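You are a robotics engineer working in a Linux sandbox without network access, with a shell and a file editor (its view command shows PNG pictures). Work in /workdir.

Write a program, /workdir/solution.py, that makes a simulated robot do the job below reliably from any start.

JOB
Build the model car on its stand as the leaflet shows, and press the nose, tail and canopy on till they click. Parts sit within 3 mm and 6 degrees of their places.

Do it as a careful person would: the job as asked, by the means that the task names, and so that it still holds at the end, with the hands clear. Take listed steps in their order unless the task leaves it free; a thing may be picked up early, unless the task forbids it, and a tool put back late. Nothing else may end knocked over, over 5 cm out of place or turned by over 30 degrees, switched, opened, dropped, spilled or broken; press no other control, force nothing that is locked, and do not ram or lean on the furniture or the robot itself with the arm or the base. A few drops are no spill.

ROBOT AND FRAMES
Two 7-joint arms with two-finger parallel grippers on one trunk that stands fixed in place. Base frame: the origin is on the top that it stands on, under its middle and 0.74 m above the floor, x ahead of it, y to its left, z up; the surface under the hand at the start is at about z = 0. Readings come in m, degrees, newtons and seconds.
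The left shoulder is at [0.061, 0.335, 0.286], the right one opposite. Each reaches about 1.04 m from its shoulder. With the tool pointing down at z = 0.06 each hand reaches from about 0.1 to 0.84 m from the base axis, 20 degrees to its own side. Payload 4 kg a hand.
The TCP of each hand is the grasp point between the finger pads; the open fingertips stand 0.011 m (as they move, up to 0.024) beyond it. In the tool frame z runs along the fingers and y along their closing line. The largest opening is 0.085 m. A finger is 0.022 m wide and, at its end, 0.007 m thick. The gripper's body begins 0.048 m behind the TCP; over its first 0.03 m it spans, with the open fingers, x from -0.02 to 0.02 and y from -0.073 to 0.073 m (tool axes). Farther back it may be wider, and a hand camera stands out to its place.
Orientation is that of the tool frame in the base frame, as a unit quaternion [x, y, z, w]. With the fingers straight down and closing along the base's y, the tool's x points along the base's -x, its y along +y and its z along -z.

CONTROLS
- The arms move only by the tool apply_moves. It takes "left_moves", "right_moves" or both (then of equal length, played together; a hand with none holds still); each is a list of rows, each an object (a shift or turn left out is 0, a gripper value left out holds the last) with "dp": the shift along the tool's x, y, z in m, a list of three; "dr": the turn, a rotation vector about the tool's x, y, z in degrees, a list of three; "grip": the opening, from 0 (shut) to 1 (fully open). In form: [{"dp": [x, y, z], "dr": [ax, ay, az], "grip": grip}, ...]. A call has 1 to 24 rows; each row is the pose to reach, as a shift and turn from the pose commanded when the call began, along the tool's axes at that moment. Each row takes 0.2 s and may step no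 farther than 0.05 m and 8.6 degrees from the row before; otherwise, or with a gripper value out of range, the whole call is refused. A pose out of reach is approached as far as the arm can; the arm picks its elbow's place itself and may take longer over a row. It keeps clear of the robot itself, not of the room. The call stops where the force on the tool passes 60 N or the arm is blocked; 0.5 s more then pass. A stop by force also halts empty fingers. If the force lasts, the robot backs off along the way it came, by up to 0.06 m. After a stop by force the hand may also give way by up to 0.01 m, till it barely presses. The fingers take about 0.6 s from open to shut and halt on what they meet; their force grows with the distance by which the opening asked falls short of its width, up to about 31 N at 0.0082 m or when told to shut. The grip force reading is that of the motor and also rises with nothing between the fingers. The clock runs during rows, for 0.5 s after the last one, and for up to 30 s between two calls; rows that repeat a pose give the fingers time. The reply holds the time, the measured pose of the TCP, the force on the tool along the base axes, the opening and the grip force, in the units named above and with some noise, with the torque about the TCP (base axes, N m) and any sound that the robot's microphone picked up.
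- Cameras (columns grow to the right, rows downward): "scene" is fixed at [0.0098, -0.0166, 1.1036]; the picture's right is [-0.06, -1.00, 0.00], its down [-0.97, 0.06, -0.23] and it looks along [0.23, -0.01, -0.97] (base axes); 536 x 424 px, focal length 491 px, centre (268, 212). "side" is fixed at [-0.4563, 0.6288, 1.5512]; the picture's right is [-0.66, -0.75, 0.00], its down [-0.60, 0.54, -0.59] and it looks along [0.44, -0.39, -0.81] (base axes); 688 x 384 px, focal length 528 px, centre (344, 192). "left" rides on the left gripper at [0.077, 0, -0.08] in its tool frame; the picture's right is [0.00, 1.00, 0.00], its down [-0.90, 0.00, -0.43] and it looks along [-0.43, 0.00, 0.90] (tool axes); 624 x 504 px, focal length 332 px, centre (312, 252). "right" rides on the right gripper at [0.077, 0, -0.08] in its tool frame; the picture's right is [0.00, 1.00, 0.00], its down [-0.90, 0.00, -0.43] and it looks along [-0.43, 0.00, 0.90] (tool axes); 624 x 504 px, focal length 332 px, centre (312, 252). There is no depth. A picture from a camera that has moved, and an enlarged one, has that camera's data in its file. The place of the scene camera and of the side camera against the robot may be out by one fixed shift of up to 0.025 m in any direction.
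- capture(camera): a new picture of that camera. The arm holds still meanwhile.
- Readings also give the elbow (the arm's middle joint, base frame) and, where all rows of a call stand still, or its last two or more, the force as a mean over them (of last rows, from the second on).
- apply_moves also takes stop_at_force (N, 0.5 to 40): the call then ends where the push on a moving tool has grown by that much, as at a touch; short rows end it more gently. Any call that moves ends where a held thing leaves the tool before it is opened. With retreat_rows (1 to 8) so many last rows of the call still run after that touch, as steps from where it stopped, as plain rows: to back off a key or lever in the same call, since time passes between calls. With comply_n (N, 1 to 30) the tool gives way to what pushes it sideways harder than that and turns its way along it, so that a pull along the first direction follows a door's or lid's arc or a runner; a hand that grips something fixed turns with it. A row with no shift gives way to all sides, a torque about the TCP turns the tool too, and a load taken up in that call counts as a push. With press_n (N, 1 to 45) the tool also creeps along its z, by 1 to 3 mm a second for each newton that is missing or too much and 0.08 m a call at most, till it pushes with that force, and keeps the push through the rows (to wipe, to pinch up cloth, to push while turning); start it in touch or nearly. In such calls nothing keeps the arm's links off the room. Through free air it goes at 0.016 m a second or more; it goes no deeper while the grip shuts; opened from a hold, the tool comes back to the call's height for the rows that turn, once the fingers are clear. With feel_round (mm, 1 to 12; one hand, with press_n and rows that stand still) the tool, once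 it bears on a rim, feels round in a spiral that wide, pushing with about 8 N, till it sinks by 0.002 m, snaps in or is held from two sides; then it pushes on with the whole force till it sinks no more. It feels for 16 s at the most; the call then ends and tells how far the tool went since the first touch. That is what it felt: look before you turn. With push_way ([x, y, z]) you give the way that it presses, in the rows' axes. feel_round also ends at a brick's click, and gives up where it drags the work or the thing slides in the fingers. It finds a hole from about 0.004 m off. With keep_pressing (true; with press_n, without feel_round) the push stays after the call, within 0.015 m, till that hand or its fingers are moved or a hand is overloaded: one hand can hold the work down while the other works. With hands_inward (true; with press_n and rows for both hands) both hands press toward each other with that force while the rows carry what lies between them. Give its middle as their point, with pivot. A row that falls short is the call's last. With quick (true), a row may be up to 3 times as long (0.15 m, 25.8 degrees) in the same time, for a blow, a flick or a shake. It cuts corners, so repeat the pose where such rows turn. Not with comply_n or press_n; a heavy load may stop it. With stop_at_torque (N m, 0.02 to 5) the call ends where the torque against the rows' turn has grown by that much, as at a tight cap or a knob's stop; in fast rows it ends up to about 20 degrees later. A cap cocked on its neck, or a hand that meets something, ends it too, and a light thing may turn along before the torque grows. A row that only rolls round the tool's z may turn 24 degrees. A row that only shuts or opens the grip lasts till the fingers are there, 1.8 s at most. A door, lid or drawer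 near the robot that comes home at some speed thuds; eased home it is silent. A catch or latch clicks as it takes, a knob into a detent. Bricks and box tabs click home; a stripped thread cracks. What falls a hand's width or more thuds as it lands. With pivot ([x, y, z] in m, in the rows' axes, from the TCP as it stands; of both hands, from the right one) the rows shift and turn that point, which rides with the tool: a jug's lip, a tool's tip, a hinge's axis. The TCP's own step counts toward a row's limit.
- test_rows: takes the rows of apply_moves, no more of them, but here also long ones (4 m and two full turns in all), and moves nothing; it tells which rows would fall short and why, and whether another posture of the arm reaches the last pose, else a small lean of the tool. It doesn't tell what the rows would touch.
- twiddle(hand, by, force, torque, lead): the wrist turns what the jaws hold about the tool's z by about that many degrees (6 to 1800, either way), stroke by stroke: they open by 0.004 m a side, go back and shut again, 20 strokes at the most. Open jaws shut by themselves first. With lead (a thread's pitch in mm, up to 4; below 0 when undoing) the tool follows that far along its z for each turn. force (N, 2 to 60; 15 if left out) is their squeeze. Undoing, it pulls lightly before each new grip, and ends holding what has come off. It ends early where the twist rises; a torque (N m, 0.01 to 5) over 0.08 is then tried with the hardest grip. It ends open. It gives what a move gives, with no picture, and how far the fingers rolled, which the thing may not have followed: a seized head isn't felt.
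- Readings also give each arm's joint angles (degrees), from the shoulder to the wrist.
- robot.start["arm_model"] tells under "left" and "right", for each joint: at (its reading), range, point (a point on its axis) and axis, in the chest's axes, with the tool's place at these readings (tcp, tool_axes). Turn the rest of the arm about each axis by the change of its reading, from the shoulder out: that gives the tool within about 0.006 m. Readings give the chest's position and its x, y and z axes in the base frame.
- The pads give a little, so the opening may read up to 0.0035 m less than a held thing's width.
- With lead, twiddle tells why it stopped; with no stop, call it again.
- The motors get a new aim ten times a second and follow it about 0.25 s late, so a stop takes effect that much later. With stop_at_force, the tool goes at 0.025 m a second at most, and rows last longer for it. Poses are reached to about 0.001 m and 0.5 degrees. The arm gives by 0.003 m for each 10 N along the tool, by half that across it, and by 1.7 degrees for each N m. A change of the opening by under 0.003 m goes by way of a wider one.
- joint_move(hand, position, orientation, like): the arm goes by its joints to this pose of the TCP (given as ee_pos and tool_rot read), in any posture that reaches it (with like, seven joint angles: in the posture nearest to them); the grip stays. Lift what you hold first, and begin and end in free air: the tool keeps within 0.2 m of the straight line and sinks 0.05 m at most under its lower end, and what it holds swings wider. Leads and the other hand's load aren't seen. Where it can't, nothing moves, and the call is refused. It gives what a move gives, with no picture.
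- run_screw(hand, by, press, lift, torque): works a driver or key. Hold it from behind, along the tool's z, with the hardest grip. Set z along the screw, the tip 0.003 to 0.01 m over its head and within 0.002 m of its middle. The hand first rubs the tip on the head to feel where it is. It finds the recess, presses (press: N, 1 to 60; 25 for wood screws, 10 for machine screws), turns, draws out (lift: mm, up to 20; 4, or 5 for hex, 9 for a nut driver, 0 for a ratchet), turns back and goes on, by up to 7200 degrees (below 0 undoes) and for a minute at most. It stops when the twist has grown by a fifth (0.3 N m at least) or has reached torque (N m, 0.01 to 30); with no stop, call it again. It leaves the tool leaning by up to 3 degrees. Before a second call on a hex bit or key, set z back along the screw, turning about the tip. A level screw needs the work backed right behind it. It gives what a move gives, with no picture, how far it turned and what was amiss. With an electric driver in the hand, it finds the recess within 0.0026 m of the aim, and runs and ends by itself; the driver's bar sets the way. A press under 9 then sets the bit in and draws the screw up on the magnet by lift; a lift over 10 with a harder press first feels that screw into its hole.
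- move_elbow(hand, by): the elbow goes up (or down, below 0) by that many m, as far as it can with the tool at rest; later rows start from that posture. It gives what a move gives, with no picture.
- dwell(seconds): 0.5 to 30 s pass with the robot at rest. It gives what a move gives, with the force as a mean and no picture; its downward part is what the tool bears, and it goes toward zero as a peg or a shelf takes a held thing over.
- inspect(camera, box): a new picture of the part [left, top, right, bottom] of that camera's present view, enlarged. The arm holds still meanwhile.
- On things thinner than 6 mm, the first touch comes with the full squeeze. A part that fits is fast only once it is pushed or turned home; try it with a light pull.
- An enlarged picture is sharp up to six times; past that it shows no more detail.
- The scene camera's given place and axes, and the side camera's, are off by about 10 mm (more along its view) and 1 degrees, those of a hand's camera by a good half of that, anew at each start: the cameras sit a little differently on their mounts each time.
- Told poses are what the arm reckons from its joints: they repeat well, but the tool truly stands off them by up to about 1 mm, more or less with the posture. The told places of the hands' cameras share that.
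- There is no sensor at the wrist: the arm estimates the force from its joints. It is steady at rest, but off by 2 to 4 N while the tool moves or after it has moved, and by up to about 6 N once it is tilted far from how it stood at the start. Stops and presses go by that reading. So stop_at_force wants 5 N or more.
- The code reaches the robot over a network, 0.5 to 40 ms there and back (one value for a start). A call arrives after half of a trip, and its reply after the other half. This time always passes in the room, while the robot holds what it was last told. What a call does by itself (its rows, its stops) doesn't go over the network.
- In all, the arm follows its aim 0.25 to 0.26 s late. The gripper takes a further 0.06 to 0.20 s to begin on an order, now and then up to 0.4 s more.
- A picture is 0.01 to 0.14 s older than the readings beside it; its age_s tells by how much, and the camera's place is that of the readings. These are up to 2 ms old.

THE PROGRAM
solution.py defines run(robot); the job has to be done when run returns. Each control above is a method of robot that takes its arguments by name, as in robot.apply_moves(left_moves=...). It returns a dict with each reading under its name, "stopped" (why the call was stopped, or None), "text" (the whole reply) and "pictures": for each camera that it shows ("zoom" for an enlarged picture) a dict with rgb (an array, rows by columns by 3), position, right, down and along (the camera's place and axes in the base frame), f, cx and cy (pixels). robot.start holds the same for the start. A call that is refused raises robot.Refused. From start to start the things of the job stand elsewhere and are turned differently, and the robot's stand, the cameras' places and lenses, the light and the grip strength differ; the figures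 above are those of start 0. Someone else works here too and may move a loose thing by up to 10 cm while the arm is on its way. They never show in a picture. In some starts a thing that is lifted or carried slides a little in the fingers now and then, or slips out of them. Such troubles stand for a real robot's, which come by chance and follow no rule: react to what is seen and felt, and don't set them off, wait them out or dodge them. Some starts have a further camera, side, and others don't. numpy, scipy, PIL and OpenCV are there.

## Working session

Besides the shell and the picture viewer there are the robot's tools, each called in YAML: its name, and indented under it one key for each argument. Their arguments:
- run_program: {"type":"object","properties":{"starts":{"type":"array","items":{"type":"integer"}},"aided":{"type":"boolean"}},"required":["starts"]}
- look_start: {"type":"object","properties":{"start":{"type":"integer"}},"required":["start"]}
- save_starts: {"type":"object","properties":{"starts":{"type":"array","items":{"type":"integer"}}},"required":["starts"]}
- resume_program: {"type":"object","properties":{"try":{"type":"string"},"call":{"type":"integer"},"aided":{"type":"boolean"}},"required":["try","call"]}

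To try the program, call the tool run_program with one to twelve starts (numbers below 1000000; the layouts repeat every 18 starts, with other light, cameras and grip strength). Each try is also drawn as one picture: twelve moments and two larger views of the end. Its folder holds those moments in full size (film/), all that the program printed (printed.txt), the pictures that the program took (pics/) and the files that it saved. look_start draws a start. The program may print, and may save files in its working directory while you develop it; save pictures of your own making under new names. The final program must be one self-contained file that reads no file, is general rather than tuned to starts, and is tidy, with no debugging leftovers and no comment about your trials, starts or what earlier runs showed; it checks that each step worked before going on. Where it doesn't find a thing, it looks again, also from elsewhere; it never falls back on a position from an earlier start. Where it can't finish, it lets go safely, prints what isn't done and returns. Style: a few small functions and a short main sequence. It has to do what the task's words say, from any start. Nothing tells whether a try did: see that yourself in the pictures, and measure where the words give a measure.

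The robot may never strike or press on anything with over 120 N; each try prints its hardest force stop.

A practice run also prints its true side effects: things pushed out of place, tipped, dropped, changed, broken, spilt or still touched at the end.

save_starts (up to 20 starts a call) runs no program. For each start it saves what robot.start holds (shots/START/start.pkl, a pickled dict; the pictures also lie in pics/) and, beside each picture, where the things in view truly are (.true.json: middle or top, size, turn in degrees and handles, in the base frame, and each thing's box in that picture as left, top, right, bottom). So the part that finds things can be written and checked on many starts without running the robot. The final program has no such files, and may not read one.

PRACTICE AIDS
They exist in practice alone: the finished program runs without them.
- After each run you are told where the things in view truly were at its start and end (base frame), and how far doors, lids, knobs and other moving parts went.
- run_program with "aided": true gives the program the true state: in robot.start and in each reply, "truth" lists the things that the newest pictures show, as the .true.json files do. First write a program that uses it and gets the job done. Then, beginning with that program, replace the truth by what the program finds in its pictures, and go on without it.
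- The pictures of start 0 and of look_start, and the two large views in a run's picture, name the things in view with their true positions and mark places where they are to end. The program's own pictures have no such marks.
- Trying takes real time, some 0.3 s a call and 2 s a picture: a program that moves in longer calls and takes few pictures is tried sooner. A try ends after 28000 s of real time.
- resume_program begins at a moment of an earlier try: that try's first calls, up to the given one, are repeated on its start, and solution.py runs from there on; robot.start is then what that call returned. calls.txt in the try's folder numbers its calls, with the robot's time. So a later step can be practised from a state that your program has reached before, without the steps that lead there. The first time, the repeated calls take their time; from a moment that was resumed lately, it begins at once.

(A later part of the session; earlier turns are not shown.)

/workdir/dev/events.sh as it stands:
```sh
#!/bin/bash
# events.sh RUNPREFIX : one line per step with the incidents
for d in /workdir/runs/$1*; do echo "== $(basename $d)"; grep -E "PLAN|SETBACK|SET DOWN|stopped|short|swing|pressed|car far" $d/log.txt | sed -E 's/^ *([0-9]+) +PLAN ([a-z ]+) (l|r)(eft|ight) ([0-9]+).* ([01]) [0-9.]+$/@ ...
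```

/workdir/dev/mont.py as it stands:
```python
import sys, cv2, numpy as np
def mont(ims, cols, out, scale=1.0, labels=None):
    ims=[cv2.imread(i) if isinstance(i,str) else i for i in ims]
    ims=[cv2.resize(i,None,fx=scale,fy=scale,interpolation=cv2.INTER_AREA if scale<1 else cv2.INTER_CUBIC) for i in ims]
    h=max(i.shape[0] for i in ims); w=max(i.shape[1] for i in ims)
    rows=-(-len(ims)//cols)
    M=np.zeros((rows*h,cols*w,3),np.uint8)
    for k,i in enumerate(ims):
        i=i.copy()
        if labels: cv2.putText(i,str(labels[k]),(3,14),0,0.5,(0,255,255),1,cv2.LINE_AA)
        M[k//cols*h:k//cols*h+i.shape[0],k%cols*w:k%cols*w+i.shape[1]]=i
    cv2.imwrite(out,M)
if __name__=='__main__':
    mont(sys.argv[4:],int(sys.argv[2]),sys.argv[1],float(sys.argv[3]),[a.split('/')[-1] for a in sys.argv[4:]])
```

run_program:
  starts: [60,61,62,63,64,65,66,67,68,69,70,71]

```text
start 60: the program ran to its end; ended at 698 s after 383 calls; force stops 0; side effects: none; picture: runs/021_start60/film.png
truly, at the start (base frame, m): wheel set middle [0.393, 0.418, 0.024], turned 61.0 degrees; model seat middle [0.393, -0.028, 0.027], turned 81.0 degrees; side panel middle [0.439, 0.138, 0.03], turned 158.0 degrees; wheel set middle [0.179, 0.218, 0.024], turned 55.0 degrees; model seat middle [0.208, -0.123, 0.027], turned 30.0 degrees; side panel middle [0.493, -0.051, 0.03], turned -80.0 degrees; battery block middle [0.313, 0.426, 0.011], turned 90.0 degrees; cabin floor middle [0.146, 0.06, 0.014], turned -140.0 degrees; dashboard middle [0.437, 0.192, 0.022], turned -94.0 degrees; rear wing middle [0.467, -0.201, 0.021], turned -106.0 degrees; car nose middle [0.144, -0.217, 0.018], turned -87.0 degrees; car tail middle [0.319, -0.213, 0.033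], turned -42.0 degrees; canopy middle [0.396, -0.43, 0.021], turned -8.0 degrees; car leaflet middle [0.62, 0.005, 0.133], turned -90.0 degrees; chassis stand middle [0.305, 0.005, 0.04], turned -90.0 degrees; coupe board middle [0.345, 0.005, 0.008], turned -90.0 degrees
truly, at the end (base frame, m): wheel set middle [0.304, -0.067, 0.046], turned 90.0 degrees; model seat middle [0.317, 0.018, 0.073], turned -90.0 degrees; side panel middle [0.343, 0.005, 0.058], turned 90.0 degrees; wheel set middle [0.305, 0.077, 0.046], turned 90.0 degrees; model seat middle [0.293, 0.018, 0.073], turned -90.0 degrees; side panel middle [0.267, 0.005, 0.058], turned -90.0 degrees; battery block middle [0.305, 0.005, 0.045], turned 90.0 degrees; cabin floor middle [0.305, 0.005, 0.058], turned -90.0 degrees; dashboard middle [0.305, -0.025, 0.068], turned -90.0 degrees; rear wing middle [0.305, 0.099, 0.084], turned -90.0 degrees; car nose middle [0.305, -0.074, 0.058], turned -90.0 degrees; car tail middle [0.305, 0.084, 0.061], turned -90.0 degrees; canopy middle [0.305, 0.005, 0.083], turned -90.0 degrees; green t-shirt middle [0.627, 0.379, 0.046], its own corners (two of the hem, then the upper outer ends) [[0.725, 0.336, 0.002], [0.693, 0.355, 0.002], [0.724, 0.419, 0.031], [0.723, 0.405, 0.004]], the middle of its top edge [0.568, 0.4, 0.079], 13% lying open; orange t-shirt middle [0.615, -0.352, 0.044], its own corners (two of the hem, then the upper outer ends) [[0.521, -0.36, 0.003], [0.625, -0.333, 0.002], [0.534, -0.481, 0.012], [0.546, -0.293, 0.001]], the middle of its top edge [0.725, -0.384, 0.004], 12% lying open
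The car is built.

start 61: the program ran to its end; ended at 886 s after 477 calls; force stops 0; side effects: none; picture: runs/021_start61/film.png
truly, at the start (base frame, m): wheel set middle [0.48, 0.398, 0.024], turned -12.0 degrees; model seat middle [0.36, 0.219, 0.027], turned 111.0 degrees; side panel middle [0.474, 0.075, 0.03], turned -115.0 degrees; wheel set middle [0.331, 0.305, 0.03], turned -96.0 degrees; model seat middle [0.409, 0.339, 0.027], turned 153.0 degrees; side panel middle [0.435, 0.249, 0.03], turned -109.0 degrees; battery block middle [0.177, 0.061, 0.012], turned -49.0 degrees; cabin floor middle [0.293, 0.438, 0.015], turned 136.0 degrees; dashboard middle [0.134, 0.231, 0.01], turned 172.0 degrees; rear wing middle [0.359, -0.322, 0.021], turned 58.0 degrees; car nose middle [0.375, -0.231, 0.03], turned -104.0 degrees; car tail middle [0.181, -0.09, 0.029], turned -169.0 degrees; canopy middle [0.177, -0.295, 0.024], turned 24.0 degrees; chassis stand middle [0.305, 0.005, 0.04], turned -90.0 degrees; car leaflet middle [0.634, 0.018, 0.133], turned -90.0 degrees; coupe board middle [0.345, 0.005, 0.008], turned -90.0 degrees
truly, at the end (base frame, m): wheel set middle [0.305, -0.067, 0.046], turned 90.0 degrees; model seat middle [0.294, 0.018, 0.073], turned -90.0 degrees; side panel middle [0.343, 0.005, 0.058], turned 90.0 degrees; wheel set middle [0.304, 0.077, 0.046], turned -90.0 degrees; model seat middle [0.317, 0.018, 0.073], turned -90.0 degrees; side panel middle [0.267, 0.005, 0.058], turned -90.0 degrees; battery block middle [0.305, 0.005, 0.045], turned -90.0 degrees; cabin floor middle [0.306, 0.005, 0.058], turned -90.0 degrees; dashboard middle [0.306, -0.025, 0.068], turned -89.0 degrees; rear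 wing middle [0.305, 0.099, 0.084], turned 90.0 degrees; car nose middle [0.305, -0.074, 0.058], turned -90.0 degrees; car tail middle [0.305, 0.084, 0.061], turned -90.0 degrees; canopy middle [0.305, 0.005, 0.083], turned -90.0 degrees; orange t-shirt middle [0.615, -0.352, 0.044], its own corners (two of the hem, then the upper outer ends) [[0.521, -0.36, 0.003], [0.625, -0.333, 0.002], [0.534, -0.481, 0.012], [0.546, -0.293, 0.001]], the middle of its top edge [0.725, -0.384, 0.004], 12% lying open; green t-shirt middle [0.624, 0.379, 0.044], its own corners (two of the hem, then the upper outer ends) [[0.725, 0.336, 0.002], [0.693, 0.355, 0.002], [0.723, 0.419, 0.031], [0.722, 0.404, 0.004]], the middle of its top edge [0.556, 0.401, 0.066], 13% lying open
The car is built.

start 62: the program ran to its end; ended at 727 s after 412 calls; force stops 0; side effects: none; picture: runs/021_start62/film.png
truly, at the start (base frame, m): wheel set middle [0.408, 0.342, 0.03], turned 77.0 degrees; model seat middle [0.35, -0.105, 0.027], turned -108.0 degrees; side panel middle [0.384, 0.076, 0.03], turned -31.0 degrees; wheel set middle [0.091, 0.2, 0.018], turned 125.0 degrees; model seat middle [0.416, -0.061, 0.027], turned 145.0 degrees; side panel middle [0.105, 0.024, 0.018], turned -80.0 degrees; battery block middle [0.383, 0.202, 0.017], turned 66.0 degrees; cabin floor middle [0.261, 0.239, 0.02], turned -23.0 degrees; dashboard middle [0.276, 0.366, 0.018], turned -173.0 degrees; rear wing middle [0.387, -0.342, 0.021], turned -175.0 degrees; car nose middle [0.279, -0.23, 0.03], turned -1.0 degrees; car tail middle [0.37, -0.255, 0.033], turned -90.0 degrees; canopy middle [0.286, -0.449, 0.026], turned 153.0 degrees; car leaflet middle [0.563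, -0.037, 0.133], turned -89.0 degrees; orange t-shirt middle [0.565, -0.402, 0.044], its own corners (two of the hem, then the upper outer ends) [[0.471, -0.41, 0.003], [0.576, -0.383, 0.002], [0.484, -0.531, 0.012], [0.496, -0.342, 0.001]], the middle of its top edge [0.675, -0.434, 0.004], 12% lying open; green t-shirt middle [0.576, 0.329, 0.046], its own corners (two of the hem, then the upper outer ends) [[0.675, 0.287, 0.002], [0.643, 0.305, 0.002], [0.673, 0.369, 0.031], [0.672, 0.355, 0.004]], the middle of its top edge [0.518, 0.351, 0.079], 13% lying open
truly, at the end (base frame, m): wheel set middle [0.255, -0.116, 0.046], turned 90.0 degrees; model seat middle [0.266, -0.031, 0.073], turned -90.0 degrees; side panel middle [0.293, -0.045, 0.058], turned 90.0 degrees; wheel set middle [0.255, 0.028, 0.046], turned 90.0 degrees; model seat middle [0.243, -0.031, 0.073], turned -90.0 degrees; side panel middle [0.217, -0.045, 0.058], turned -90.0 degrees; battery block middle [0.255, -0.044, 0.045], turned 90.0 degrees; cabin floor middle [0.255, -0.045, 0.058], turned -90.0 degrees; dashboard middle [0.255, -0.075, 0.068], turned -89.0 degrees; rear wing middle [0.255, 0.049, 0.084], turned 90.0 degrees; car nose middle [0.255, -0.124, 0.058], turned -90.0 degrees; car tail middle [0.255, 0.034, 0.061], turned -90.0 degrees; canopy middle [0.255, -0.045, 0.083], turned -90.0 degrees; green t-shirt middle [0.576, 0.329, 0.046], its own corners (two of the hem, then the upper outer ends) [[0.675, 0.287, 0.002], [0.643, 0.305, 0.002], [0.673, 0.369, 0.031], [0.672, 0.355, 0.004]], the middle of its top edge [0.518, 0.351, 0.079], 13% lying open; orange t-shirt middle [0.565, -0.402, 0.044], its own corners (two of the hem, then the upper outer ends) [[0.471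, -0.41, 0.003], [0.576, -0.383, 0.002], [0.484, -0.531, 0.012], [0.496, -0.342, 0.001]], the middle of its top edge [0.675, -0.434, 0.004], 12% lying open
The car is built.

start 63: the program ran to its end; ended at 802 s after 437 calls; force stops 0; side effects: none; picture: runs/021_start63/film.png
truly, at the start (base frame, m): wheel set middle [0.48, 0.376, 0.024], turned -13.0 degrees; model seat middle [0.398, -0.087, 0.027], turned 34.0 degrees; side panel middle [0.264, 0.304, 0.03], turned 85.0 degrees; wheel set middle [0.144, 0.228, 0.018], turned -121.0 degrees; model seat middle [0.159, 0.149, 0.015], turned 58.0 degrees; side panel middle [0.466, -0.022, 0.03], turned 88.0 degrees; battery block middle [0.329, 0.377, 0.011], turned 93.0 degrees; cabin floor middle [0.181, 0.348, 0.017], turned -24.0 degrees; dashboard middle [0.181, 0.071, 0.018], turned 110.0 degrees; rear wing middle [0.146, -0.248, 0.009], turned 152.0 degrees; car nose middle [0.422, -0.343, 0.03], turned 73.0 degrees; car tail middle [0.409, -0.235, 0.033], turned -168.0 degrees; canopy middle [0.339, -0.47, 0.023], turned 156.0 degrees; green t-shirt middle [0.627, 0.329, 0.046], its own corners (two of the hem, then the upper outer ends) [[0.725, 0.286, 0.002], [0.693, 0.305, 0.002], [0.724, 0.369, 0.031], [0.723, 0.355, 0.004]], the middle of its top edge [0.568, 0.35, 0.079], 13% lying open; car leaflet middle [0.622, -0.056, 0.133], turned -92.0 degrees; chassis stand middle [0.305, -0.045, 0.04], turned -90.0 degrees
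truly, at the end (base frame, m): wheel set middle [0.305, -0.118, 0.046], turned -90.0 degrees; model seat middle [0.317, -0.032, 0.073], turned -90.0 degrees; side panel middle [0.267, -0.046, 0.058], turned -90.0 degrees; wheel set middle [0.305, 0.027, 0.046], turned -90.0 degrees; model seat middle [0.294, -0.032, 0.073], turned -90.0 degrees; side panel middle [0.343, -0.046, 0.058], turned 90.0 degrees; battery block middle [0.305, -0.046, 0.045], turned 90.0 degrees; cabin floor middle [0.305, -0.045, 0.058], turned -90.0 degrees; dashboard middle [0.305, -0.075, 0.068], turned -90.0 degrees; rear wing middle [0.305, 0.048, 0.084], turned 90.0 degrees; car nose middle [0.305, -0.125, 0.058], turned -90.0 degrees; car tail middle [0.305, 0.033, 0.061], turned -90.0 degrees; canopy middle [0.305, -0.046, 0.083], turned -90.0 degrees; green t-shirt middle [0.627, 0.329, 0.046], its own corners (two of the hem, then the upper outer ends) [[0.725, 0.286, 0.002], [0.693, 0.305, 0.002], [0.724, 0.369, 0.031], [0.723, 0.355, 0.004]], the middle of its top edge [0.568, 0.35, 0.079], 13% lying open; orange t-shirt middle [0.615, -0.402, 0.044], its own corners (two of the hem, then the upper outer ends) [[0.521, -0.41, 0.003], [0.625, -0.383, 0.002], [0.534, -0.531, 0.012], [0.546, -0.343, 0.001]], the middle of its top edge [0.725, -0.434, 0.004], 12% lying open
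The car is built.

start 64: the program ran to its end; ended at 1059 s after 505 calls; force stops 0; side effects: none; picture: runs/021_start64/film.png
truly, at the start (base frame, m): wheel set middle [0.388, 0.454, 0.018], turned 103.0 degrees; model seat middle [0.466, 0.432, 0.009], turned -172.0 degrees; side panel middle [0.169, 0.054, 0.025], turned 159.0 degrees; wheel set middle [0.212, 0.4, 0.024], turned 92.0 degrees; model seat middle [0.164, -0.051, 0.014], turned 27.0 degrees; side panel middle [0.488, -0.094, 0.03], turned -79.0 degrees; battery block middle [0.085, 0.122, 0.005], turned -172.0 degrees; cabin floor middle [0.269, 0.243, 0.02], turned 20.0 degrees; dashboard middle [0.415, 0.242, 0.022], turned -43.0 degrees; rear wing middle [0.384, -0.384, 0.016], turned 6.0 degrees; car nose middle [0.207, -0.201, 0.03], turned 144.0 degrees; car tail middle [0.422, -0.148, 0.033], turned -173.0 degrees; canopy middle [0.208, -0.394, 0.024], turned 30.0 degrees; car leaflet middle [0.619, 0.017, 0.133], turned -90.0 degrees; chassis stand middle [0.305, 0.005, 0.04], turned -90.0 degrees; coupe board middle [0.345, 0.005, 0.008], turned -90.0 degrees
truly, at the end (base frame, m): wheel set middle [0.303, -0.067, 0.046], turned 89.0 degrees; model seat middle [0.466, 0.432, 0.009], turned -172.0 degrees; side panel middle [0.169, 0.054, 0.025], turned 159.0 degrees; wheel set middle [0.212, 0.403, 0.024], turned 91.0 degrees; model seat middle [0.164, -0.051, 0.014], turned 27.0 degrees; side panel middle [0.488, -0.094, 0.03], turned -79.0 degrees; battery block middle [0.085, 0.122, 0.005], turned -172.0 degrees; cabin floor middle [0.269, 0.243, 0.02], turned 20.0 degrees; dashboard middle [0.415, 0.242, 0.022], turned -43.0 degrees; rear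 wing middle [0.384, -0.384, 0.016], turned 6.0 degrees; car nose middle [0.207, -0.201, 0.03], turned 144.0 degrees; car tail middle [0.422, -0.148, 0.033], turned -173.0 degrees; canopy middle [0.208, -0.394, 0.024], turned 30.0 degrees; green t-shirt middle [0.626, 0.379, 0.046], its own corners (two of the hem, then the upper outer ends) [[0.725, 0.337, 0.002], [0.693, 0.355, 0.002], [0.723, 0.419, 0.031], [0.722, 0.405, 0.004]], the middle of its top edge [0.568, 0.401, 0.079], 13% lying open; orange t-shirt middle [0.615, -0.352, 0.044], its own corners (two of the hem, then the upper outer ends) [[0.521, -0.36, 0.003], [0.626, -0.333, 0.002], [0.534, -0.481, 0.012], [0.546, -0.292, 0.001]], the middle of its top edge [0.725, -0.384, 0.004], 12% lying open
Stopped: the wheel set cannot be gripped where it lies. Not mounted: wheel set, wheel set, battery block, cabin floor, seat, seat, dashboard, side panel, side panel, nose, tail, canopy, rear wing.

start 65: the program ran to its end; ended at 759 s after 419 calls; force stops 0; side effects: none; picture: runs/021_start65/film.png
truly, at the start (base frame, m): wheel set middle [0.452, 0.183, 0.03], turned 68.0 degrees; model seat middle [0.214, 0.433, 0.009], turned -172.0 degrees; side panel middle [0.219, 0.174, 0.03], turned -176.0 degrees; wheel set middle [0.44, 0.258, 0.03], turned 95.0 degrees; model seat middle [0.21, -0.025, 0.027], turned 148.0 degrees; side panel middle [0.432, -0.103, 0.03], turned -30.0 degrees; battery block middle [0.339, 0.317, 0.017], turned 117.0 degrees; cabin floor middle [0.38, 0.456, 0.008], turned 96.0 degrees; dashboard middle [0.201, 0.357, 0.022], turned -34.0 degrees; rear wing middle [0.464, -0.33, 0.021], turned -113.0 degrees; car nose middle [0.16, -0.177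, 0.025], turned -49.0 degrees; car tail middle [0.344, -0.328, 0.033], turned 75.0 degrees; canopy middle [0.187, -0.345, 0.025], turned -80.0 degrees; car leaflet middle [0.62, 0.005, 0.133], turned -90.0 degrees; chassis stand middle [0.305, 0.005, 0.04], turned -90.0 degrees; coupe board middle [0.345, 0.005, 0.008], turned -90.0 degrees
truly, at the end (base frame, m): wheel set middle [0.304, -0.067, 0.046], turned 90.0 degrees; model seat middle [0.293, 0.019, 0.073], turned -91.0 degrees; side panel middle [0.267, 0.005, 0.058], turned -90.0 degrees; wheel set middle [0.305, 0.077, 0.047], turned 90.0 degrees; model seat middle [0.317, 0.019, 0.073], turned -90.0 degrees; side panel middle [0.343, 0.005, 0.058], turned 90.0 degrees; battery block middle [0.305, 0.005, 0.045], turned 90.0 degrees; cabin floor middle [0.305, 0.005, 0.058], turned -90.0 degrees; dashboard middle [0.305, -0.024, 0.068], turned -90.0 degrees; rear wing middle [0.305, 0.099, 0.084], turned 90.0 degrees; car nose middle [0.305, -0.074, 0.058], turned -90.0 degrees; car tail middle [0.305, 0.084, 0.061], turned -90.0 degrees; canopy middle [0.305, 0.005, 0.083], turned -90.0 degrees; green t-shirt middle [0.627, 0.379, 0.046], its own corners (two of the hem, then the upper outer ends) [[0.725, 0.336, 0.002], [0.693, 0.355, 0.002], [0.724, 0.419, 0.031], [0.723, 0.405, 0.004]], the middle of its top edge [0.568, 0.4, 0.079], 13% lying open; orange t-shirt middle [0.615, -0.352, 0.044], its own corners (two of the hem, then the upper outer ends) [[0.521, -0.36, 0.003], [0.625, -0.333, 0.002], [0.534, -0.481, 0.012], [0.546, -0.293, 0.001]], the middle of its top edge [0.725, -0.384, 0.004], 12% lying open
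The car is built.

start 66: the program ran to its end; ended at 733 s after 403 calls; force stops 0; side effects: none; picture: runs/021_start66/film.png
truly, at the start (base frame, m): wheel set middle [0.438, 0.449, 0.018], turned -93.0 degrees; model seat middle [0.447, 0.134, 0.027], turned 168.0 degrees; side panel middle [0.161, 0.187, 0.008], turned -80.0 degrees; wheel set middle [0.449, 0.045, 0.03], turned -59.0 degrees; model seat middle [0.447, 0.191, 0.027], turned -125.0 degrees; side panel middle [0.424, -0.388, 0.03], turned -118.0 degrees; battery block middle [0.267, 0.205, 0.017], turned -94.0 degrees; cabin floor middle [0.27, 0.391, 0.02], turned 113.0 degrees; dashboard middle [0.18, 0.391, 0.018], turned -110.0 degrees; rear wing middle [0.436, -0.289, 0.021], turned -73.0 degrees; car nose middle [0.142, -0.006, 0.018], turned -1.0 degrees; car tail middle [0.214, -0.194, 0.033], turned 163.0 degrees; canopy middle [0.414, -0.177, 0.027], turned -16.0 degrees; car leaflet middle [0.621, -0.014, 0.133], turned -90.0 degrees; chassis stand middle [0.305, 0.005, 0.04], turned -90.0 degrees; coupe board middle [0.345, 0.005, 0.008], turned -90.0 degrees
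truly, at the end (base frame, m): wheel set middle [0.305, 0.078, 0.046], turned -90.0 degrees; model seat middle [0.293, 0.019, 0.073], turned -90.0 degrees; side panel middle [0.267, 0.006, 0.058], turned -90.0 degrees; wheel set middle [0.305, -0.066, 0.046], turned -90.0 degrees; model seat middle [0.316, 0.019, 0.073], turned -90.0 degrees; side panel middle [0.343, 0.006, 0.058], turned 90.0 degrees; battery block middle [0.305, 0.006, 0.045], turned -90.0 degrees; cabin floor middle [0.305, 0.006, 0.058], turned -90.0 degrees; dashboard middle [0.305, -0.024, 0.068], turned -90.0 degrees; rear wing middle [0.305, 0.1, 0.084], turned 90.0 degrees; car nose middle [0.305, -0.073, 0.058], turned -90.0 degrees; car tail middle [0.305, 0.085, 0.061], turned -90.0 degrees; canopy middle [0.305, 0.006, 0.083], turned -90.0 degrees; green t-shirt middle [0.626, 0.379, 0.046], its own corners (two of the hem, then the upper outer ends) [[0.725, 0.337, 0.002], [0.693, 0.355, 0.002], [0.723, 0.419, 0.031], [0.722, 0.405, 0.004]], the middle of its top edge [0.568, 0.401, 0.079], 13% lying open; orange t-shirt middle [0.615, -0.352, 0.044], its own corners (two of the hem, then the upper outer ends) [[0.521, -0.36, 0.003], [0.626, -0.333, 0.002], [0.534, -0.481, 0.012], [0.546, -0.292, 0.001]], the middle of its top edge [0.725, -0.384, 0.004], 12% lying open
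The car is built.

start 67: the program ran to its end; ended at 781 s after 428 calls; force stops 0; side effects: none; picture: runs/021_start67/film.png
truly, at the start (base frame, m): wheel set middle [0.456, 0.204, 0.03], turned 94.0 degrees; model seat middle [0.156, 0.283, 0.015], turned -78.0 degrees; side panel middle [0.456, 0.125, 0.03], turned -21.0 degrees; wheel set middle [0.139, 0.11, 0.018], turned 45.0 degrees; model seat middle [0.472, -0.062, 0.027], turned -66.0 degrees; side panel middle [0.207, -0.398, 0.03], turned -86.0 degrees; battery block middle [0.205, -0.005, 0.017], turned 77.0 degrees; cabin floor middle [0.245, 0.154, 0.02], turned -107.0 degrees; dashboard middle [0.42, 0.32, 0.017], turned -168.0 degrees; rear wing middle [0.426, -0.542, 0.009], turned -93.0 degrees; car nose middle [0.146, -0.19, 0.018], turned 64.0 degrees; car tail middle [0.331, -0.298, 0.033], turned -161.0 degrees; canopy middle [0.446, -0.31, 0.027], turned -66.0 degrees; orange t-shirt middle [0.615, -0.452, 0.044], its own corners (two of the hem, then the upper outer ends) [[0.521, -0.46, 0.003], [0.626, -0.433, 0.002], [0.534, -0.581, 0.012], [0.546, -0.392, 0.001]], the middle of its top edge [0.725, -0.484, 0.004], 12% lying open; car leaflet middle [0.624, -0.074, 0.133], turned -91.0 degrees; chassis stand middle [0.305, -0.095, 0.04], turned -90.0 degrees
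truly, at the end (base frame, m): wheel set middle [0.306, -0.167, 0.046], turned -90.0 degrees; model seat middle [0.294, -0.082, 0.073], turned -90.0 degrees; side panel middle [0.343, -0.095, 0.058], turned 90.0 degrees; wheel set middle [0.305, -0.023, 0.046], turned 90.0 degrees; model seat middle [0.317, -0.081, 0.073], turned -90.0 degrees; side panel middle [0.267, -0.095, 0.058], turned -90.0 degrees; battery block middle [0.305, -0.094, 0.045], turned 90.0 degrees; cabin floor middle [0.305, -0.095, 0.058], turned -90.0 degrees; dashboard middle [0.306, -0.125, 0.068], turned -89.0 degrees; rear wing middle [0.305, -0.001, 0.084], turned -90.0 degrees; car nose middle [0.305, -0.174, 0.058], turned -90.0 degrees; car tail middle [0.305, -0.016, 0.061], turned -90.0 degrees; canopy middle [0.305, -0.095, 0.083], turned -90.0 degrees; green t-shirt middle [0.626, 0.279, 0.046], its own corners (two of the hem, then the upper outer ends) [[0.725, 0.237, 0.002], [0.693, 0.255, 0.002], [0.723, 0.319, 0.031], [0.722, 0.305, 0.004]], the middle of its top edge [0.568, 0.301, 0.079], 13% lying open; orange t-shirt middle [0.615, -0.452, 0.044], its own corners (two of the hem, then the upper outer ends) [[0.521, -0.46, 0.003], [0.626, -0.433, 0.002], [0.534, -0.581, 0.012], [0.546, -0.392, 0.001]], the middle of its top edge [0.725, -0.484, 0.004], 12% lying open
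The car is built.

start 68: the program ran to its end; ended at 714 s after 395 calls; force stops 0; side effects: none; picture: runs/021_start68/film.png
truly, at the start (base frame, m): wheel set middle [0.39, 0.375, 0.024], turned -6.0 degrees; model seat middle [0.465, 0.208, 0.027], turned 16.0 degrees; side panel middle [0.458, 0.051, 0.03], turned 8.0 degrees; wheel set middle [0.151, 0.325, 0.018], turned 155.0 degrees; model seat middle [0.285, 0.295, 0.027], turned 62.0 degrees; side panel middle [0.436, -0.027, 0.03], turned -12.0 degrees; battery block middle [0.456, 0.403, 0.017], turned -9.0 degrees; cabin floor middle [0.289, 0.416, 0.017], turned 55.0 degrees; dashboard middle [0.237, 0.187, 0.022], turned -177.0 degrees; rear wing middle [0.401, -0.347, 0.021], turned -166.0 degrees; car nose middle [0.145, -0.021, 0.018], turned 49.0 degrees; car tail middle [0.437, -0.107, 0.033], turned -98.0 degrees; canopy middle [0.293, -0.297, 0.027], turned -19.0 degrees; green t-shirt middle [0.626, 0.379, 0.046], its own corners (two of the hem, then the upper outer ends) [[0.725, 0.337, 0.002], [0.693, 0.355, 0.002], [0.723, 0.419, 0.031], [0.722, 0.405, 0.004]], the middle of its top edge [0.568, 0.401, 0.079], 13% lying open; chassis stand middle [0.305, 0.005, 0.04], turned -90.0 degrees; coupe board middle [0.345, 0.005, 0.008], turned -90.0 degrees
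truly, at the end (base frame, m): wheel set middle [0.305, -0.067, 0.046], turned -90.0 degrees; model seat middle [0.317, 0.018, 0.073], turned -91.0 degrees; side panel middle [0.267, 0.005, 0.058], turned -90.0 degrees; wheel set middle [0.306, 0.077, 0.046], turned 90.0 degrees; model seat middle [0.294, 0.018, 0.073], turned -91.0 degrees; side panel middle [0.343, 0.005, 0.058], turned 90.0 degrees; battery block middle [0.305, 0.005, 0.045], turned 90.0 degrees; cabin floor middle [0.305, 0.005, 0.058], turned -90.0 degrees; dashboard middle [0.305, -0.025, 0.068], turned -90.0 degrees; rear wing middle [0.305, 0.099, 0.084], turned -90.0 degrees; car nose middle [0.305, -0.074, 0.058], turned -90.0 degrees; car tail middle [0.305, 0.084, 0.061], turned -90.0 degrees; canopy middle [0.305, 0.005, 0.083], turned -90.0 degrees; green t-shirt middle [0.626, 0.379, 0.046], its own corners (two of the hem, then the upper outer ends) [[0.725, 0.337, 0.002], [0.693, 0.355, 0.002], [0.723, 0.419, 0.031], [0.722, 0.405, 0.004]], the middle of its top edge [0.568, 0.401, 0.079], 13% lying open; orange t-shirt middle [0.615, -0.352, 0.044], its own corners (two of the hem, then the upper outer ends) [[0.521, -0.36, 0.003], [0.626, -0.333, 0.002], [0.534, -0.481, 0.012], [0.546, -0.292, 0.001]], the middle of its top edge [0.725, -0.384, 0.004], 12% lying open
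The car is built.

start 69: the program ran to its end; ended at 692 s after 372 calls; force stops 0; side effects: none; picture: runs/021_start69/film.png
truly, at the start (base frame, m): wheel set middle [0.398, 0.421, 0.024], turned -168.0 degrees; model seat middle [0.208, -0.143, 0.027], turned -140.0 degrees; side panel middle [0.449, 0.191, 0.03], turned 110.0 degrees; wheel set middle [0.135, 0.253, 0.018], turned 94.0 degrees; model seat middle [0.388, 0.167, 0.027], turned -90.0 degrees; side panel middle [0.476, -0.029, 0.03], turned -117.0 degrees; battery block middle [0.198, 0.188, 0.017], turned 87.0 degrees; cabin floor middle [0.32, 0.325, 0.02], turned -90.0 degrees; dashboard middle [0.252, 0.374, 0.022], turned 15.0 degrees; rear wing middle [0.491, -0.389, 0.016], turned 180.0 degrees; car nose middle [0.162, -0.034, 0.024], turned -129.0 degrees; car tail middle [0.457, -0.263, 0.033], turned 48.0 degrees; canopy middle [0.263, -0.253, 0.027], turned 88.0 degrees; car leaflet middle [0.627, 0.019, 0.133], turned -90.0 degrees; chassis stand middle [0.305, 0.005, 0.04], turned -90.0 degrees; coupe board middle [0.345, 0.005, 0.008], turned -90.0 degrees
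truly, at the end (base frame, m): wheel set middle [0.305, -0.067, 0.046], turned 90.0 degrees; model seat middle [0.316, 0.018, 0.073], turned -91.0 degrees; side panel middle [0.267, 0.005, 0.058], turned -90.0 degrees; wheel set middle [0.305, 0.077, 0.046], turned 90.0 degrees; model seat middle [0.293, 0.018, 0.073], turned -90.0 degrees; side panel middle [0.343, 0.005, 0.058], turned 90.0 degrees; battery block middle [0.305, 0.005, 0.045], turned 90.0 degrees; cabin floor middle [0.305, 0.005, 0.058], turned -90.0 degrees; dashboard middle [0.305, -0.025, 0.068], turned -90.0 degrees; rear wing middle [0.305, 0.099, 0.084], turned -90.0 degrees; car nose middle [0.305, -0.074, 0.058], turned -90.0 degrees; car tail middle [0.305, 0.084, 0.061], turned -90.0 degrees; canopy middle [0.305, 0.005, 0.083], turned -90.0 degrees; green t-shirt middle [0.627, 0.379, 0.046], its own corners (two of the hem, then the upper outer ends) [[0.725, 0.336, 0.002], [0.693, 0.355, 0.002], [0.724, 0.419, 0.031], [0.723, 0.405, 0.004]], the middle of its top edge [0.568, 0.4, 0.079], 13% lying open; orange t-shirt middle [0.615, -0.352, 0.044], its own corners (two of the hem, then the upper outer ends) [[0.521, -0.36, 0.003], [0.625, -0.333, 0.002], [0.534, -0.481, 0.012], [0.546, -0.293, 0.001]], the middle of its top edge [0.725, -0.384, 0.004], 12% lying open
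The car is built.

start 70: the program ran to its end; ended at 786 s after 424 calls; force stops 0; side effects: none; picture: runs/021_start70/film.png
truly, at the start (base frame, m): wheel set middle [0.453, 0.294, 0.029], turned 36.0 degrees; model seat middle [0.419, -0.068, 0.027], turned 81.0 degrees; side panel middle [0.475, 0.077, 0.03], turned -81.0 degrees; wheel set middle [0.333, 0.278, 0.03], turned 16.0 degrees; model seat middle [0.169, 0.334, 0.015], turned 28.0 degrees; side panel middle [0.404, -0.176, 0.03], turned 168.0 degrees; battery block middle [0.482, 0.195, 0.017], turned 117.0 degrees; cabin floor middle [0.31, 0.396, 0.02], turned 119.0 degrees; dashboard middle [0.155, 0.237, 0.01], turned 73.0 degrees; rear wing middle [0.464, -0.407, 0.016], turned 131.0 degrees; car nose middle [0.24, -0.188, 0.03], turned 32.0 degrees; car tail middle [0.462, -0.308, 0.033], turned -79.0 degrees; canopy middle [0.223, -0.315, 0.027], turned -13.0 degrees; car leaflet middle [0.628, 0.015, 0.133], turned -89.0 degrees; green t-shirt middle [0.626, 0.379, 0.046], its own corners (two of the hem, then the upper outer ends) [[0.725, 0.337, 0.002], [0.693, 0.355, 0.002], [0.723, 0.419, 0.031], [0.722, 0.405, 0.004]], the middle of its top edge [0.568, 0.401, 0.079], 13% lying open; orange t-shirt middle [0.615, -0.352, 0.044], its own corners (two of the hem, then the upper outer ends) [[0.521, -0.36, 0.003], [0.626, -0.333, 0.002], [0.534, -0.481, 0.012], [0.546, -0.292, 0.001]], the middle of its top edge [0.725, -0.384, 0.004], 12% lying open
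truly, at the end (base frame, m): wheel set middle [0.305, -0.067, 0.046], turned 90.0 degrees; model seat middle [0.317, 0.017, 0.073], turned -89.0 degrees; side panel middle [0.343, 0.005, 0.058], turned 90.0 degrees; wheel set middle [0.305, 0.077, 0.046], turned 90.0 degrees; model seat middle [0.293, 0.017, 0.073], turned -90.0 degrees; side panel middle [0.267, 0.005, 0.058], turned -90.0 degrees; battery block middle [0.305, 0.005, 0.045], turned -90.0 degrees; cabin floor middle [0.305, 0.004, 0.058], turned -90.0 degrees; dashboard middle [0.305, -0.025, 0.068], turned -90.0 degrees; rear wing middle [0.305, 0.098, 0.084], turned -90.0 degrees; car nose middle [0.305, -0.074, 0.058], turned -89.0 degrees; car tail middle [0.305, 0.084, 0.061], turned -90.0 degrees; canopy middle [0.305, 0.005, 0.083], turned -90.0 degrees; green t-shirt middle [0.626, 0.379, 0.046], its own corners (two of the hem, then the upper outer ends) [[0.725, 0.337, 0.002], [0.693, 0.355, 0.002], [0.723, 0.419, 0.031], [0.722, 0.405, 0.004]], the middle of its top edge [0.568, 0.401, 0.079], 13% lying open; orange t-shirt middle [0.615, -0.352, 0.044], its own corners (two of the hem, then the upper outer ends) [[0.521, -0.36, 0.003], [0.626, -0.333, 0.002], [0.534, -0.481, 0.012], [0.546, -0.292, 0.001]], the middle of its top edge [0.725, -0.384, 0.004], 12% lying open
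The car is built.

start 71: the program ran to its end; ended at 919 s after 476 calls; force stops 0; side effects: none; picture: runs/021_start71/film.png
truly, at the start (base frame, m): wheel set middle [0.45, 0.255, 0.03], turned -90.0 degrees; model seat middle [0.457, -0.095, 0.027], turned 55.0 degrees; side panel middle [0.152, 0.081, 0.008], turned 80.0 degrees; wheel set middle [0.354, 0.297, 0.024], turned 7.0 degrees; model seat middle [0.17, 0.169, 0.009], turned 67.0 degrees; side panel middle [0.29, -0.247, 0.03], turned 179.0 degrees; battery block middle [0.414, -0.03, 0.017], turned -99.0 degrees; cabin floor middle [0.252, 0.3, 0.02], turned -17.0 degrees; dashboard middle [0.146, -0.062, 0.01], turned 88.0 degrees; rear wing middle [0.434, -0.523, 0.009], turned 38.0 degrees; car nose middle [0.168, -0.374, 0.025], turned 72.0 degrees; car tail middle [0.372, -0.395, 0.033], turned 75.0 degrees; canopy middle [0.205, -0.475, 0.026], turned 14.0 degrees; car leaflet middle [0.628, -0.073, 0.133], turned -91.0 degrees; chassis stand middle [0.305, -0.095, 0.04], turned -90.0 degrees; coupe board middle [0.345, -0.095, 0.008], turned -90.0 degrees
truly, at the end (base frame, m): wheel set middle [0.305, -0.167, 0.046], turned -90.0 degrees; model seat middle [0.317, -0.083, 0.073], turned -90.0 degrees; side panel middle [0.267, -0.096, 0.058], turned -90.0 degrees; wheel set middle [0.305, -0.024, 0.046], turned -90.0 degrees; model seat middle [0.294, -0.083, 0.073], turned -90.0 degrees; side panel middle [0.343, -0.096, 0.058], turned 90.0 degrees; battery block middle [0.305, -0.095, 0.045], turned -90.0 degrees; cabin floor middle [0.305, -0.096, 0.058], turned -90.0 degrees; dashboard middle [0.305, -0.126, 0.068], turned -89.0 degrees;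 rear wing middle [0.305, -0.002, 0.084], turned -90.0 degrees; car nose middle [0.305, -0.175, 0.058], turned -90.0 degrees; car tail middle [0.305, -0.017, 0.061], turned -90.0 degrees; canopy middle [0.305, -0.096, 0.083], turned -90.0 degrees; green t-shirt middle [0.627, 0.279, 0.046], its own corners (two of the hem, then the upper outer ends) [[0.725, 0.236, 0.002], [0.693, 0.255, 0.002], [0.724, 0.319, 0.031], [0.723, 0.305, 0.004]], the middle of its top edge [0.568, 0.3, 0.079], 13% lying open; orange t-shirt middle [0.615, -0.452, 0.044], its own corners (two of the hem, then the upper outer ends) [[0.521, -0.46, 0.003], [0.625, -0.433, 0.002], [0.534, -0.581, 0.012], [0.546, -0.393, 0.001]], the middle of its top edge [0.725, -0.484, 0.004], 12% lying open
The car is built.
```

```bash
cd /workdir && cat dev/g.sh dev/ev.sh; grep -v -e elbow -e found -e chassis runs/021_start64/log.txt | cut -c1-190 | head -70
```

```text
#!/bin/bash
# g.sh RUN FROM TO : log lines in that span of seconds
awk -v a=$2 -v b=$3 '$1>=a && $1<=b' /workdir/runs/$1/log.txt | grep -vE "${X:- elbow }" | sed -E 's/ +/ /g; s/(\.[0-9]{2})[0-9]+/\1/g; s/\[ /[/g; s/ \]/]/g' | sed -E "s/stopped in row [0-9]+ .(left|right) hand.: //; s/the force on the tool changed[^[]*/touch /; s/; the commanded[^[]*/ /" | cut -c1-${W:-130}
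#!/bin/bash
# ev.sh RUN : only the incidents
/workdir/dev/events.sh $1 | sed -E 's/@[0-9]+ //g; s/the held thing left the t\|//g; s/SETBACK (the )?/!/g; s/ out of the fingers//g; s/wheel set/W/g; s/battery block/B/g; s/cabin floor/F/g; s/dashboard/D/g; s/side panel/P/g; s/rear wing/G/g; s/canopy/C/g; s/seat/S/g; s/nose/N/g; s/tail/T/g; s/p-?[0-9.]+\|/p|/g; s/\|/ /g' | cut -c1-${W:-420}
   16 [001] find car 0.569 0.671
   50  calibrated right [  2.963  -0.075 -10.682] [ 0.26  -0.981  0.084] [ 0.007  0.003 -0.503] 0.174
   54 [007] survey [ 0.326 -0.125  0.   ] None
  324 [017] survey [ 0.326 -0.395  0.   ] None
  393 [020] find car 0.621 0.593
  418  calibrated left [ 5.512 -6.392  2.098] [-0.468  0.15   0.123] [ 0.002 -0.007 -0.024] 0.18
  422 [026] survey [0.326 0.135 0.   ] None
  450 [031] survey [0.326 0.405 0.   ] None
  460  PLAN wheel set left 1.968 0.012 [ 0.  0. -1.] 0 151.0
  464 [035] before pick 0.753 [-0.142 -0.581 -0.   ] [-0.     0.     0.017]
  468    gripped 0.012 0.012 21.7 [-1.1 -0.6 -0.2] [-0.075 -0.18  -0.242]
  471 [036] held 0.922 [-0.227  0.279  0.186] [ 0.    -0.208  0.123]
  475  SETBACK the wheel set slipped out of the fingers
  475    stopped left stopped in row 2 (left hand): the held thing left the tool; the commanded pose is now the measured one [ 1.2 -0.5 -0.7] [ 0.306 -0.066  0.12 ]
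  475    short left [0. 0. 0.] [ 55.2  33.4  -4.4  98.    3.3  48.7 -61.2] [ 1.2 -0.5 -0.7]
  482 [037] survey [ 0.306 -0.067  0.   ] None
  484 [038] survey [ 0.306 -0.067  0.   ] wheel set
  500  SETBACK the wheel set cannot be gripped where it lies
  506 [040] survey [ 0.306 -0.067  0.   ] None
  511 [041] survey [ 0.306 -0.067  0.   ] wheel set
  532 [043] survey [0.366 0.255 0.   ] None
  537  SETBACK the wheel set cannot be gripped where it lies
  539 [045] survey [0.366 0.254 0.   ] None
  543 [047] survey [0.366 0.254 0.   ] wheel set
  544 [048] survey [0.366 0.255 0.   ] None
  547 [049] survey [ 0.366 -0.245  0.   ] None
  551 [050] survey [0.366 0.055 0.   ] None
  555 [051] survey [ 0.366 -0.045  0.   ] None
  559 [052] survey [0.366 0.455 0.   ] None
  563 [054] survey [ 0.366 -0.445  0.   ] None
  566 [055] survey [0.286 0.255 0.   ] None
  571 [056] survey [ 0.286 -0.245  0.   ] None
  577 [058] survey [0.286 0.055 0.   ] None
  582 [059] survey [ 0.286 -0.045  0.   ] None
  585 [060] survey [0.286 0.455 0.   ] None
  587 [061] survey [ 0.286 -0.445  0.   ] None
  590 [062] survey [0.366 0.255 0.   ] wheel set
  593 [063] survey [ 0.366 -0.245  0.   ] wheel set
  596 [064] survey [0.366 0.055 0.   ] wheel set
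  631  SETBACK the wheel set cannot be gripped where it lies
  637 [066] survey [0.365 0.055 0.   ] None
  638 [067] survey [0.365 0.055 0.   ] wheel set
  675 [069] survey [0.366 0.255 0.   ] None
  688  SETBACK the wheel set cannot be gripped where it lies
  691 [071] survey [0.366 0.255 0.   ] None
  696 [073] survey [0.366 0.255 0.   ] wheel set
  697 [074] survey [0.366 0.255 0.   ] None
  701 [075] survey [ 0.366 -0.245  0.   ] None
  712 [077] survey [0.366 0.055 0.   ] None
  716 [078] survey [ 0.366 -0.045  0.   ] None
  720 [079] survey [0.366 0.455 0.   ] None
  727 [081] survey [ 0.366 -0.445  0.   ] None
  730 [082] survey [0.286 0.255 0.   ] None
  734 [083] survey [ 0.286 -0.245  0.   ] None
  740 [085] survey [0.286 0.055 0.   ] None
  745 [086] survey [ 0.286 -0.045  0.   ] None
  749 [087] survey [0.286 0.455 0.   ] None
  752 [088] survey [ 0.286 -0.445  0.   ] None
  755 [089] survey [0.366 0.255 0.   ] wheel set
  759 [090] survey [ 0.366 -0.245  0.   ] wheel set
  763 [091] survey [0.366 0.055 0.   ] wheel set
  801  SETBACK the wheel set cannot be gripped where it lies
  808 [093] survey [0.366 0.054 0.   ] None
  810 [094] survey [0.366 0.054 0.   ] wheel set
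  847 [096] survey [0.366 0.255 0.   ] None
  874  SETBACK the wheel set cannot be gripped where it lies
  877 [098] survey [0.366 0.255 0.   ] None
  885 [100] survey [0.366 0.255 0.   ] wheel set
  886 [101] survey [0.366 0.255 0.   ] None
  890 [102] survey [ 0.366 -0.245  0.   ] None
```

```bash
cd /workdir && grep -e "found wheel" -e DRAG runs/021_start64/log.txt | cut -c1-150 | head -20; awk '$1>=50 && $1<=330' runs/021_start64/log.txt | grep -v elbow | cut -c1-130; dev/ev.sh 021
```

```text
  451 [032] found wheel set 0.85 [0.389 0.456 0.017] [0. 0. 1.]
  459 [034] found wheel set 0.743 [0.212 0.402 0.022] [-0.141 -0.146  0.979]
  496 [039] found wheel set 0.686 [ 0.304 -0.067  0.046] [-0.  0.  1.]
  525 [042] found wheel set 0.628 [ 0.304 -0.067  0.046] [-0. -0.  1.]
  535 [044] found wheel set 0.723 [0.212 0.404 0.022] [ 0.046 -0.147  0.988]
  541 [046] found wheel set 0.73 [0.212 0.404 0.022] [-0.141 -0.146  0.979]
  623 [065] found wheel set 0.6 [ 0.304 -0.067  0.046] [ 0. -0.  1.]
  669 [068] found wheel set 0.621 [ 0.304 -0.067  0.046] [-0. -0.  1.]
  680 [070] found wheel set 0.709 [0.212 0.404 0.022] [0.141 0.147 0.979]
  694 [072] found wheel set 0.751 [0.212 0.404 0.022] [0.093 0.146 0.985]
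  798 [092] found wheel set 0.635 [ 0.304 -0.067  0.046] [-0. -0.  1.]
  841 [095] found wheel set 0.609 [ 0.304 -0.067  0.046] [ 0. -0.  1.]
  861 [097] found wheel set 0.71 [0.212 0.404 0.022] [0.277 0.147 0.95 ]
  882 [099] found wheel set 0.693 [0.212 0.404 0.022] [0.141 0.146 0.979]
  965 [117] found wheel set 0.143 [ 0.533 -0.363  0.017] [-0. -0.  1.]
  998 [119] found wheel set 0.639 [ 0.304 -0.067  0.046] [-0. -0.  1.]
 1028 [122] found wheel set 0.626 [ 0.304 -0.067  0.046] [ 0. -0.  1.]
 1037 [124] found wheel set 0.723 [0.211 0.404 0.022] [0.141 0.146 0.979]
 1051 [126] found wheel set 0.708 [0.211 0.404 0.022] [-0.451 -0.145  0.881]
 1124 [145] found wheel set 0.646 [ 0.304 -0.067  0.046] [-0. -0.  1.]
   50 [006] chassis 0.712
   50  calibrated right [  2.963  -0.075 -10.682] [ 0.26  -0.981  0.084] [ 0.007  0.003 -0.503] 0.174
   54 [007] survey [ 0.326 -0.125  0.   ] None
   87 [008] found tail 0.781 [ 0.423 -0.148  0.033] [-0.  0.  1.]
  156 [009] found side panel 0.912 [ 0.488 -0.094  0.03 ] [0. 0. 1.]
  221 [010] found nose 0.891 [ 0.208 -0.202  0.029] [ 0. -0.  1.]
  249 [011] found canopy 0.152 [0.201 0.031 0.039] [ 0.     0.965 -0.261]
  282 [012] found side panel 0.082 [0.184 0.01  0.02 ] [ 0. -1. -0.]
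  297 [013] found nose 0.04 [0.144 0.03  0.029] [ 1. -0. -0.]
  309 [014] found side panel 0.07 [0.056 0.067 0.018] [0. 0. 1.]
  315 [015] found seat 0.826 [ 0.164 -0.052  0.014] [0.986 0.    0.164]
  322 [016] found cabin floor 0.045 [0.181 0.008 0.02 ] [0. 0. 1.]
  324 [017] survey [ 0.326 -0.395  0.   ] None
== 021_start60
swing W l1 W r2 B l2 F r1 S r0 S l0 D l0 touch P l1 P r1 p N l6 p T r0 p C r1 p G r1 
== 021_start61
W l1 W l1 B r3 !B slipped B l3 F l1 S l0 S l0 D r1 P l1 !P slipped P r1 P l1 !P slipped P r4 h1 !hands would meet down P r2 h1 down P l1 N r3 p T l0 touch p C l6 p G r1 p 
== 021_start62
W l1 W l3 B l2 F r2 S r0 S r0 D l3 P r1 p P l5 down !P slipped short left [0. 0. 0.] [ 34.8 44.5 47.8 112.9 -56.8 73.8 -13.9] [-0.1 0 P l1 N r3 down N l6 p T r0 p C r1 p G r1 p 
== 021_start63
swing W l1 W r2 B l2 F r1 S l2 S r0 D l3 !D is no longer there D r0 P l1 p P r1 p N r3 touch p T r0 p C r1 [138] car far 0.355 [1.482 0.172 0.001] [ 0. -0. 0.89] [141] car far 0.515 [ -1.897 -86.096 -0.001] [-0. 0. -0.785] [144] car far 0.431 [ 0.738 86.053 0.003] [-0. -0. 0.12] [147] car far 0.376 [-0.604 -0.301 0.009] [ 0. 0. -0.375] p G l1 touch p 
== 021_start64
W l1 !W slipped short left [0. 0. 0.] [ 55.2 33.4 -4.4 98. 3.3 48.7 -61.2] [ 1.2 -0.5  !W cannot be gripped where it lies !W cannot be gripped where it lies !W cannot be gripped where it lies !W cannot be gripped where it lies !W cannot be gripped where it lies !W cannot be gripped where it lies !W cannot be gripped where it lies !W cannot be gripped where it lies !W cannot be gripped where it lies !W cannot be gripp
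== 021_start65
W l1 W l1 B l2 F l2 S l2 S l3 down S l0 D l3 P r1 P r1 p N l6 p T r0 p C l8 down swing touch C r1 swing p G r1 p 
== 021_start66
W l1 W l1 B r2 F r4 S l2 S l0 D r10 P r1 P l6 h1 down P l1 N l3 p T l0 touch p C r1 p G r1 p 
== 021_start67
W l1 W r1 B l2 F r2 S r0 S l1 down S r0 D l1 P l1 p P l3 p N l3 p T r0 p C r1 p G r2 h1 down G r1 
== 021_start68
W l4 W l4 B l5 !B was not caught B l2 down B l2 F l1 S l2 S r0 D r0 P r1 p P l1 N l3 p T r0 p C r6 p G r1 
== 021_start69
swing W l1 W l3 B r2 F l2 S r0 S l0 D l2 P l1 P l1 N l3 p T r0 p C l1 p G r2 
== 021_start70
swing W l1 W l1 B l5 F l2 S r0 S r0 D r2 P r1 P r1 N r3 p T r0 p C l1 p G r2 !G slipped short right [0. 0. 0.] [-19.1 27.7 4.2 120.6 -34.4 28.8 93.5] [-0.9 0. G r2 h1 down G l1 p 
== 021_start71
swing W l1 W l5 B l2 F l4 !F slipped short left [4.056 4.067 0.498] [ 48.7 38.6 -12.6 78.1 12.8 78.5 13.2]  F r5 S l2 S r3 down !S slipped S l4 h1 D l0 touch P r1 P r2 h1 down P l1 N l5 !N slipped N r6 down N l3 p T r0 p C r12 p G r1 p 
```

```bash
cd /workdir && grep -A32 "PLAN canopy" runs/021_start63/log.txt | grep -v elbow | cut -c1-150; python3 dev/show.py 021_start63 3 0.7 137 138 140 141 146 147
```

```text
 1043  PLAN canopy right 1.637 0.059 [ 0.001  0.    -1.   ] 0 648.0
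 1049 [134] before pick 0.753 [ 0.234  0.003 -0.279] [-0.542 -0.151  0.088]
 1053    gripped 0.059 0.059 30.5 [-1.1  0.9  0.5] [ 0.659 -0.153  0.1  ]
 1056 [135] held 0.852 [-0.075  0.082  0.061] [-0.124 -0.11   0.034]
 1061 [136] held 0.75 [-0.357  0.319  0.444] [-0.151 -0.044 -0.157]
 1065 [137] car 0.341 [0.055 0.096 0.003] [ 0.     0.    -0.088]
 1075 [138] car far 0.355 [1.482 0.172 0.001] [ 0.   -0.    0.89]
 1083 [139] held 0.68 [-0.079  0.158 -0.038] [-0.021  0.077  0.054]
 1085 [140] car 0.348 [-1.201 -0.331  0.   ] [ 0.    0.   -0.79]
 1096 [141] car far 0.515 [ -1.897 -86.096  -0.001] [-0.     0.    -0.785]
 1103 [142] held 0.75 [0.054 0.083 0.036] [ 0.133 -0.147 -0.002]
 1105 [143] car 0.274 [ 0.243 -1.187 -0.   ] [0.    0.    0.184]
 1112 [144] car far 0.431 [ 0.738 86.053  0.003] [-0.   -0.    0.12]
 1119 [145] held 0.761 [-0.014 -0.44  -0.149] [-0.057  0.017  0.026]
 1120 [146] car 0.328 [-0.23  -0.319  0.006] [ 0.     0.    -0.035]
 1127 [147] car far 0.376 [-0.604 -0.301  0.009] [ 0.     0.    -0.375]
 1134 [148] held 0.7 [-0.187  0.111 -0.048] [-0.041  0.19  -0.01 ]
 1136 [149] car 0.44 [-0.056 -0.089 -0.002] [-0.     0.    -0.116]
 1139    lowered 3.5 [0.001 0.108 3.507] [-1.7  1.5 -0.3]
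 1144 [150] car 0.527 [ 0.959  0.206 -0.004] [ 0.    -0.     0.429]
 1145 [151] mounted canopy 0.444 [-0.931 -0.51   0.178] [-0.024 -0.142 -0.348] 0.734 [-0.756  0.315  2.02 ]
 1153    press 8 [ 0.051  0.318 -1.05 ] [-3.1 -0.7  8.7] ['heard: snap']
 1159 [152] car 0.571 [-0.58   0.209  0.011] [-0.    -0.    -0.135]
 1160 [153] mounted canopy 0.871 [0.028 0.018 0.11 ] [-0.028 -0.053 -0.375] 0.873 [0.124 0.03  0.34 ]
 1160    pressed -1.05 ['heard: snap']
 1162  PLAN rear wing left 1.243 0.024 [ 0.     0.259 -0.966] 0 485.5
```

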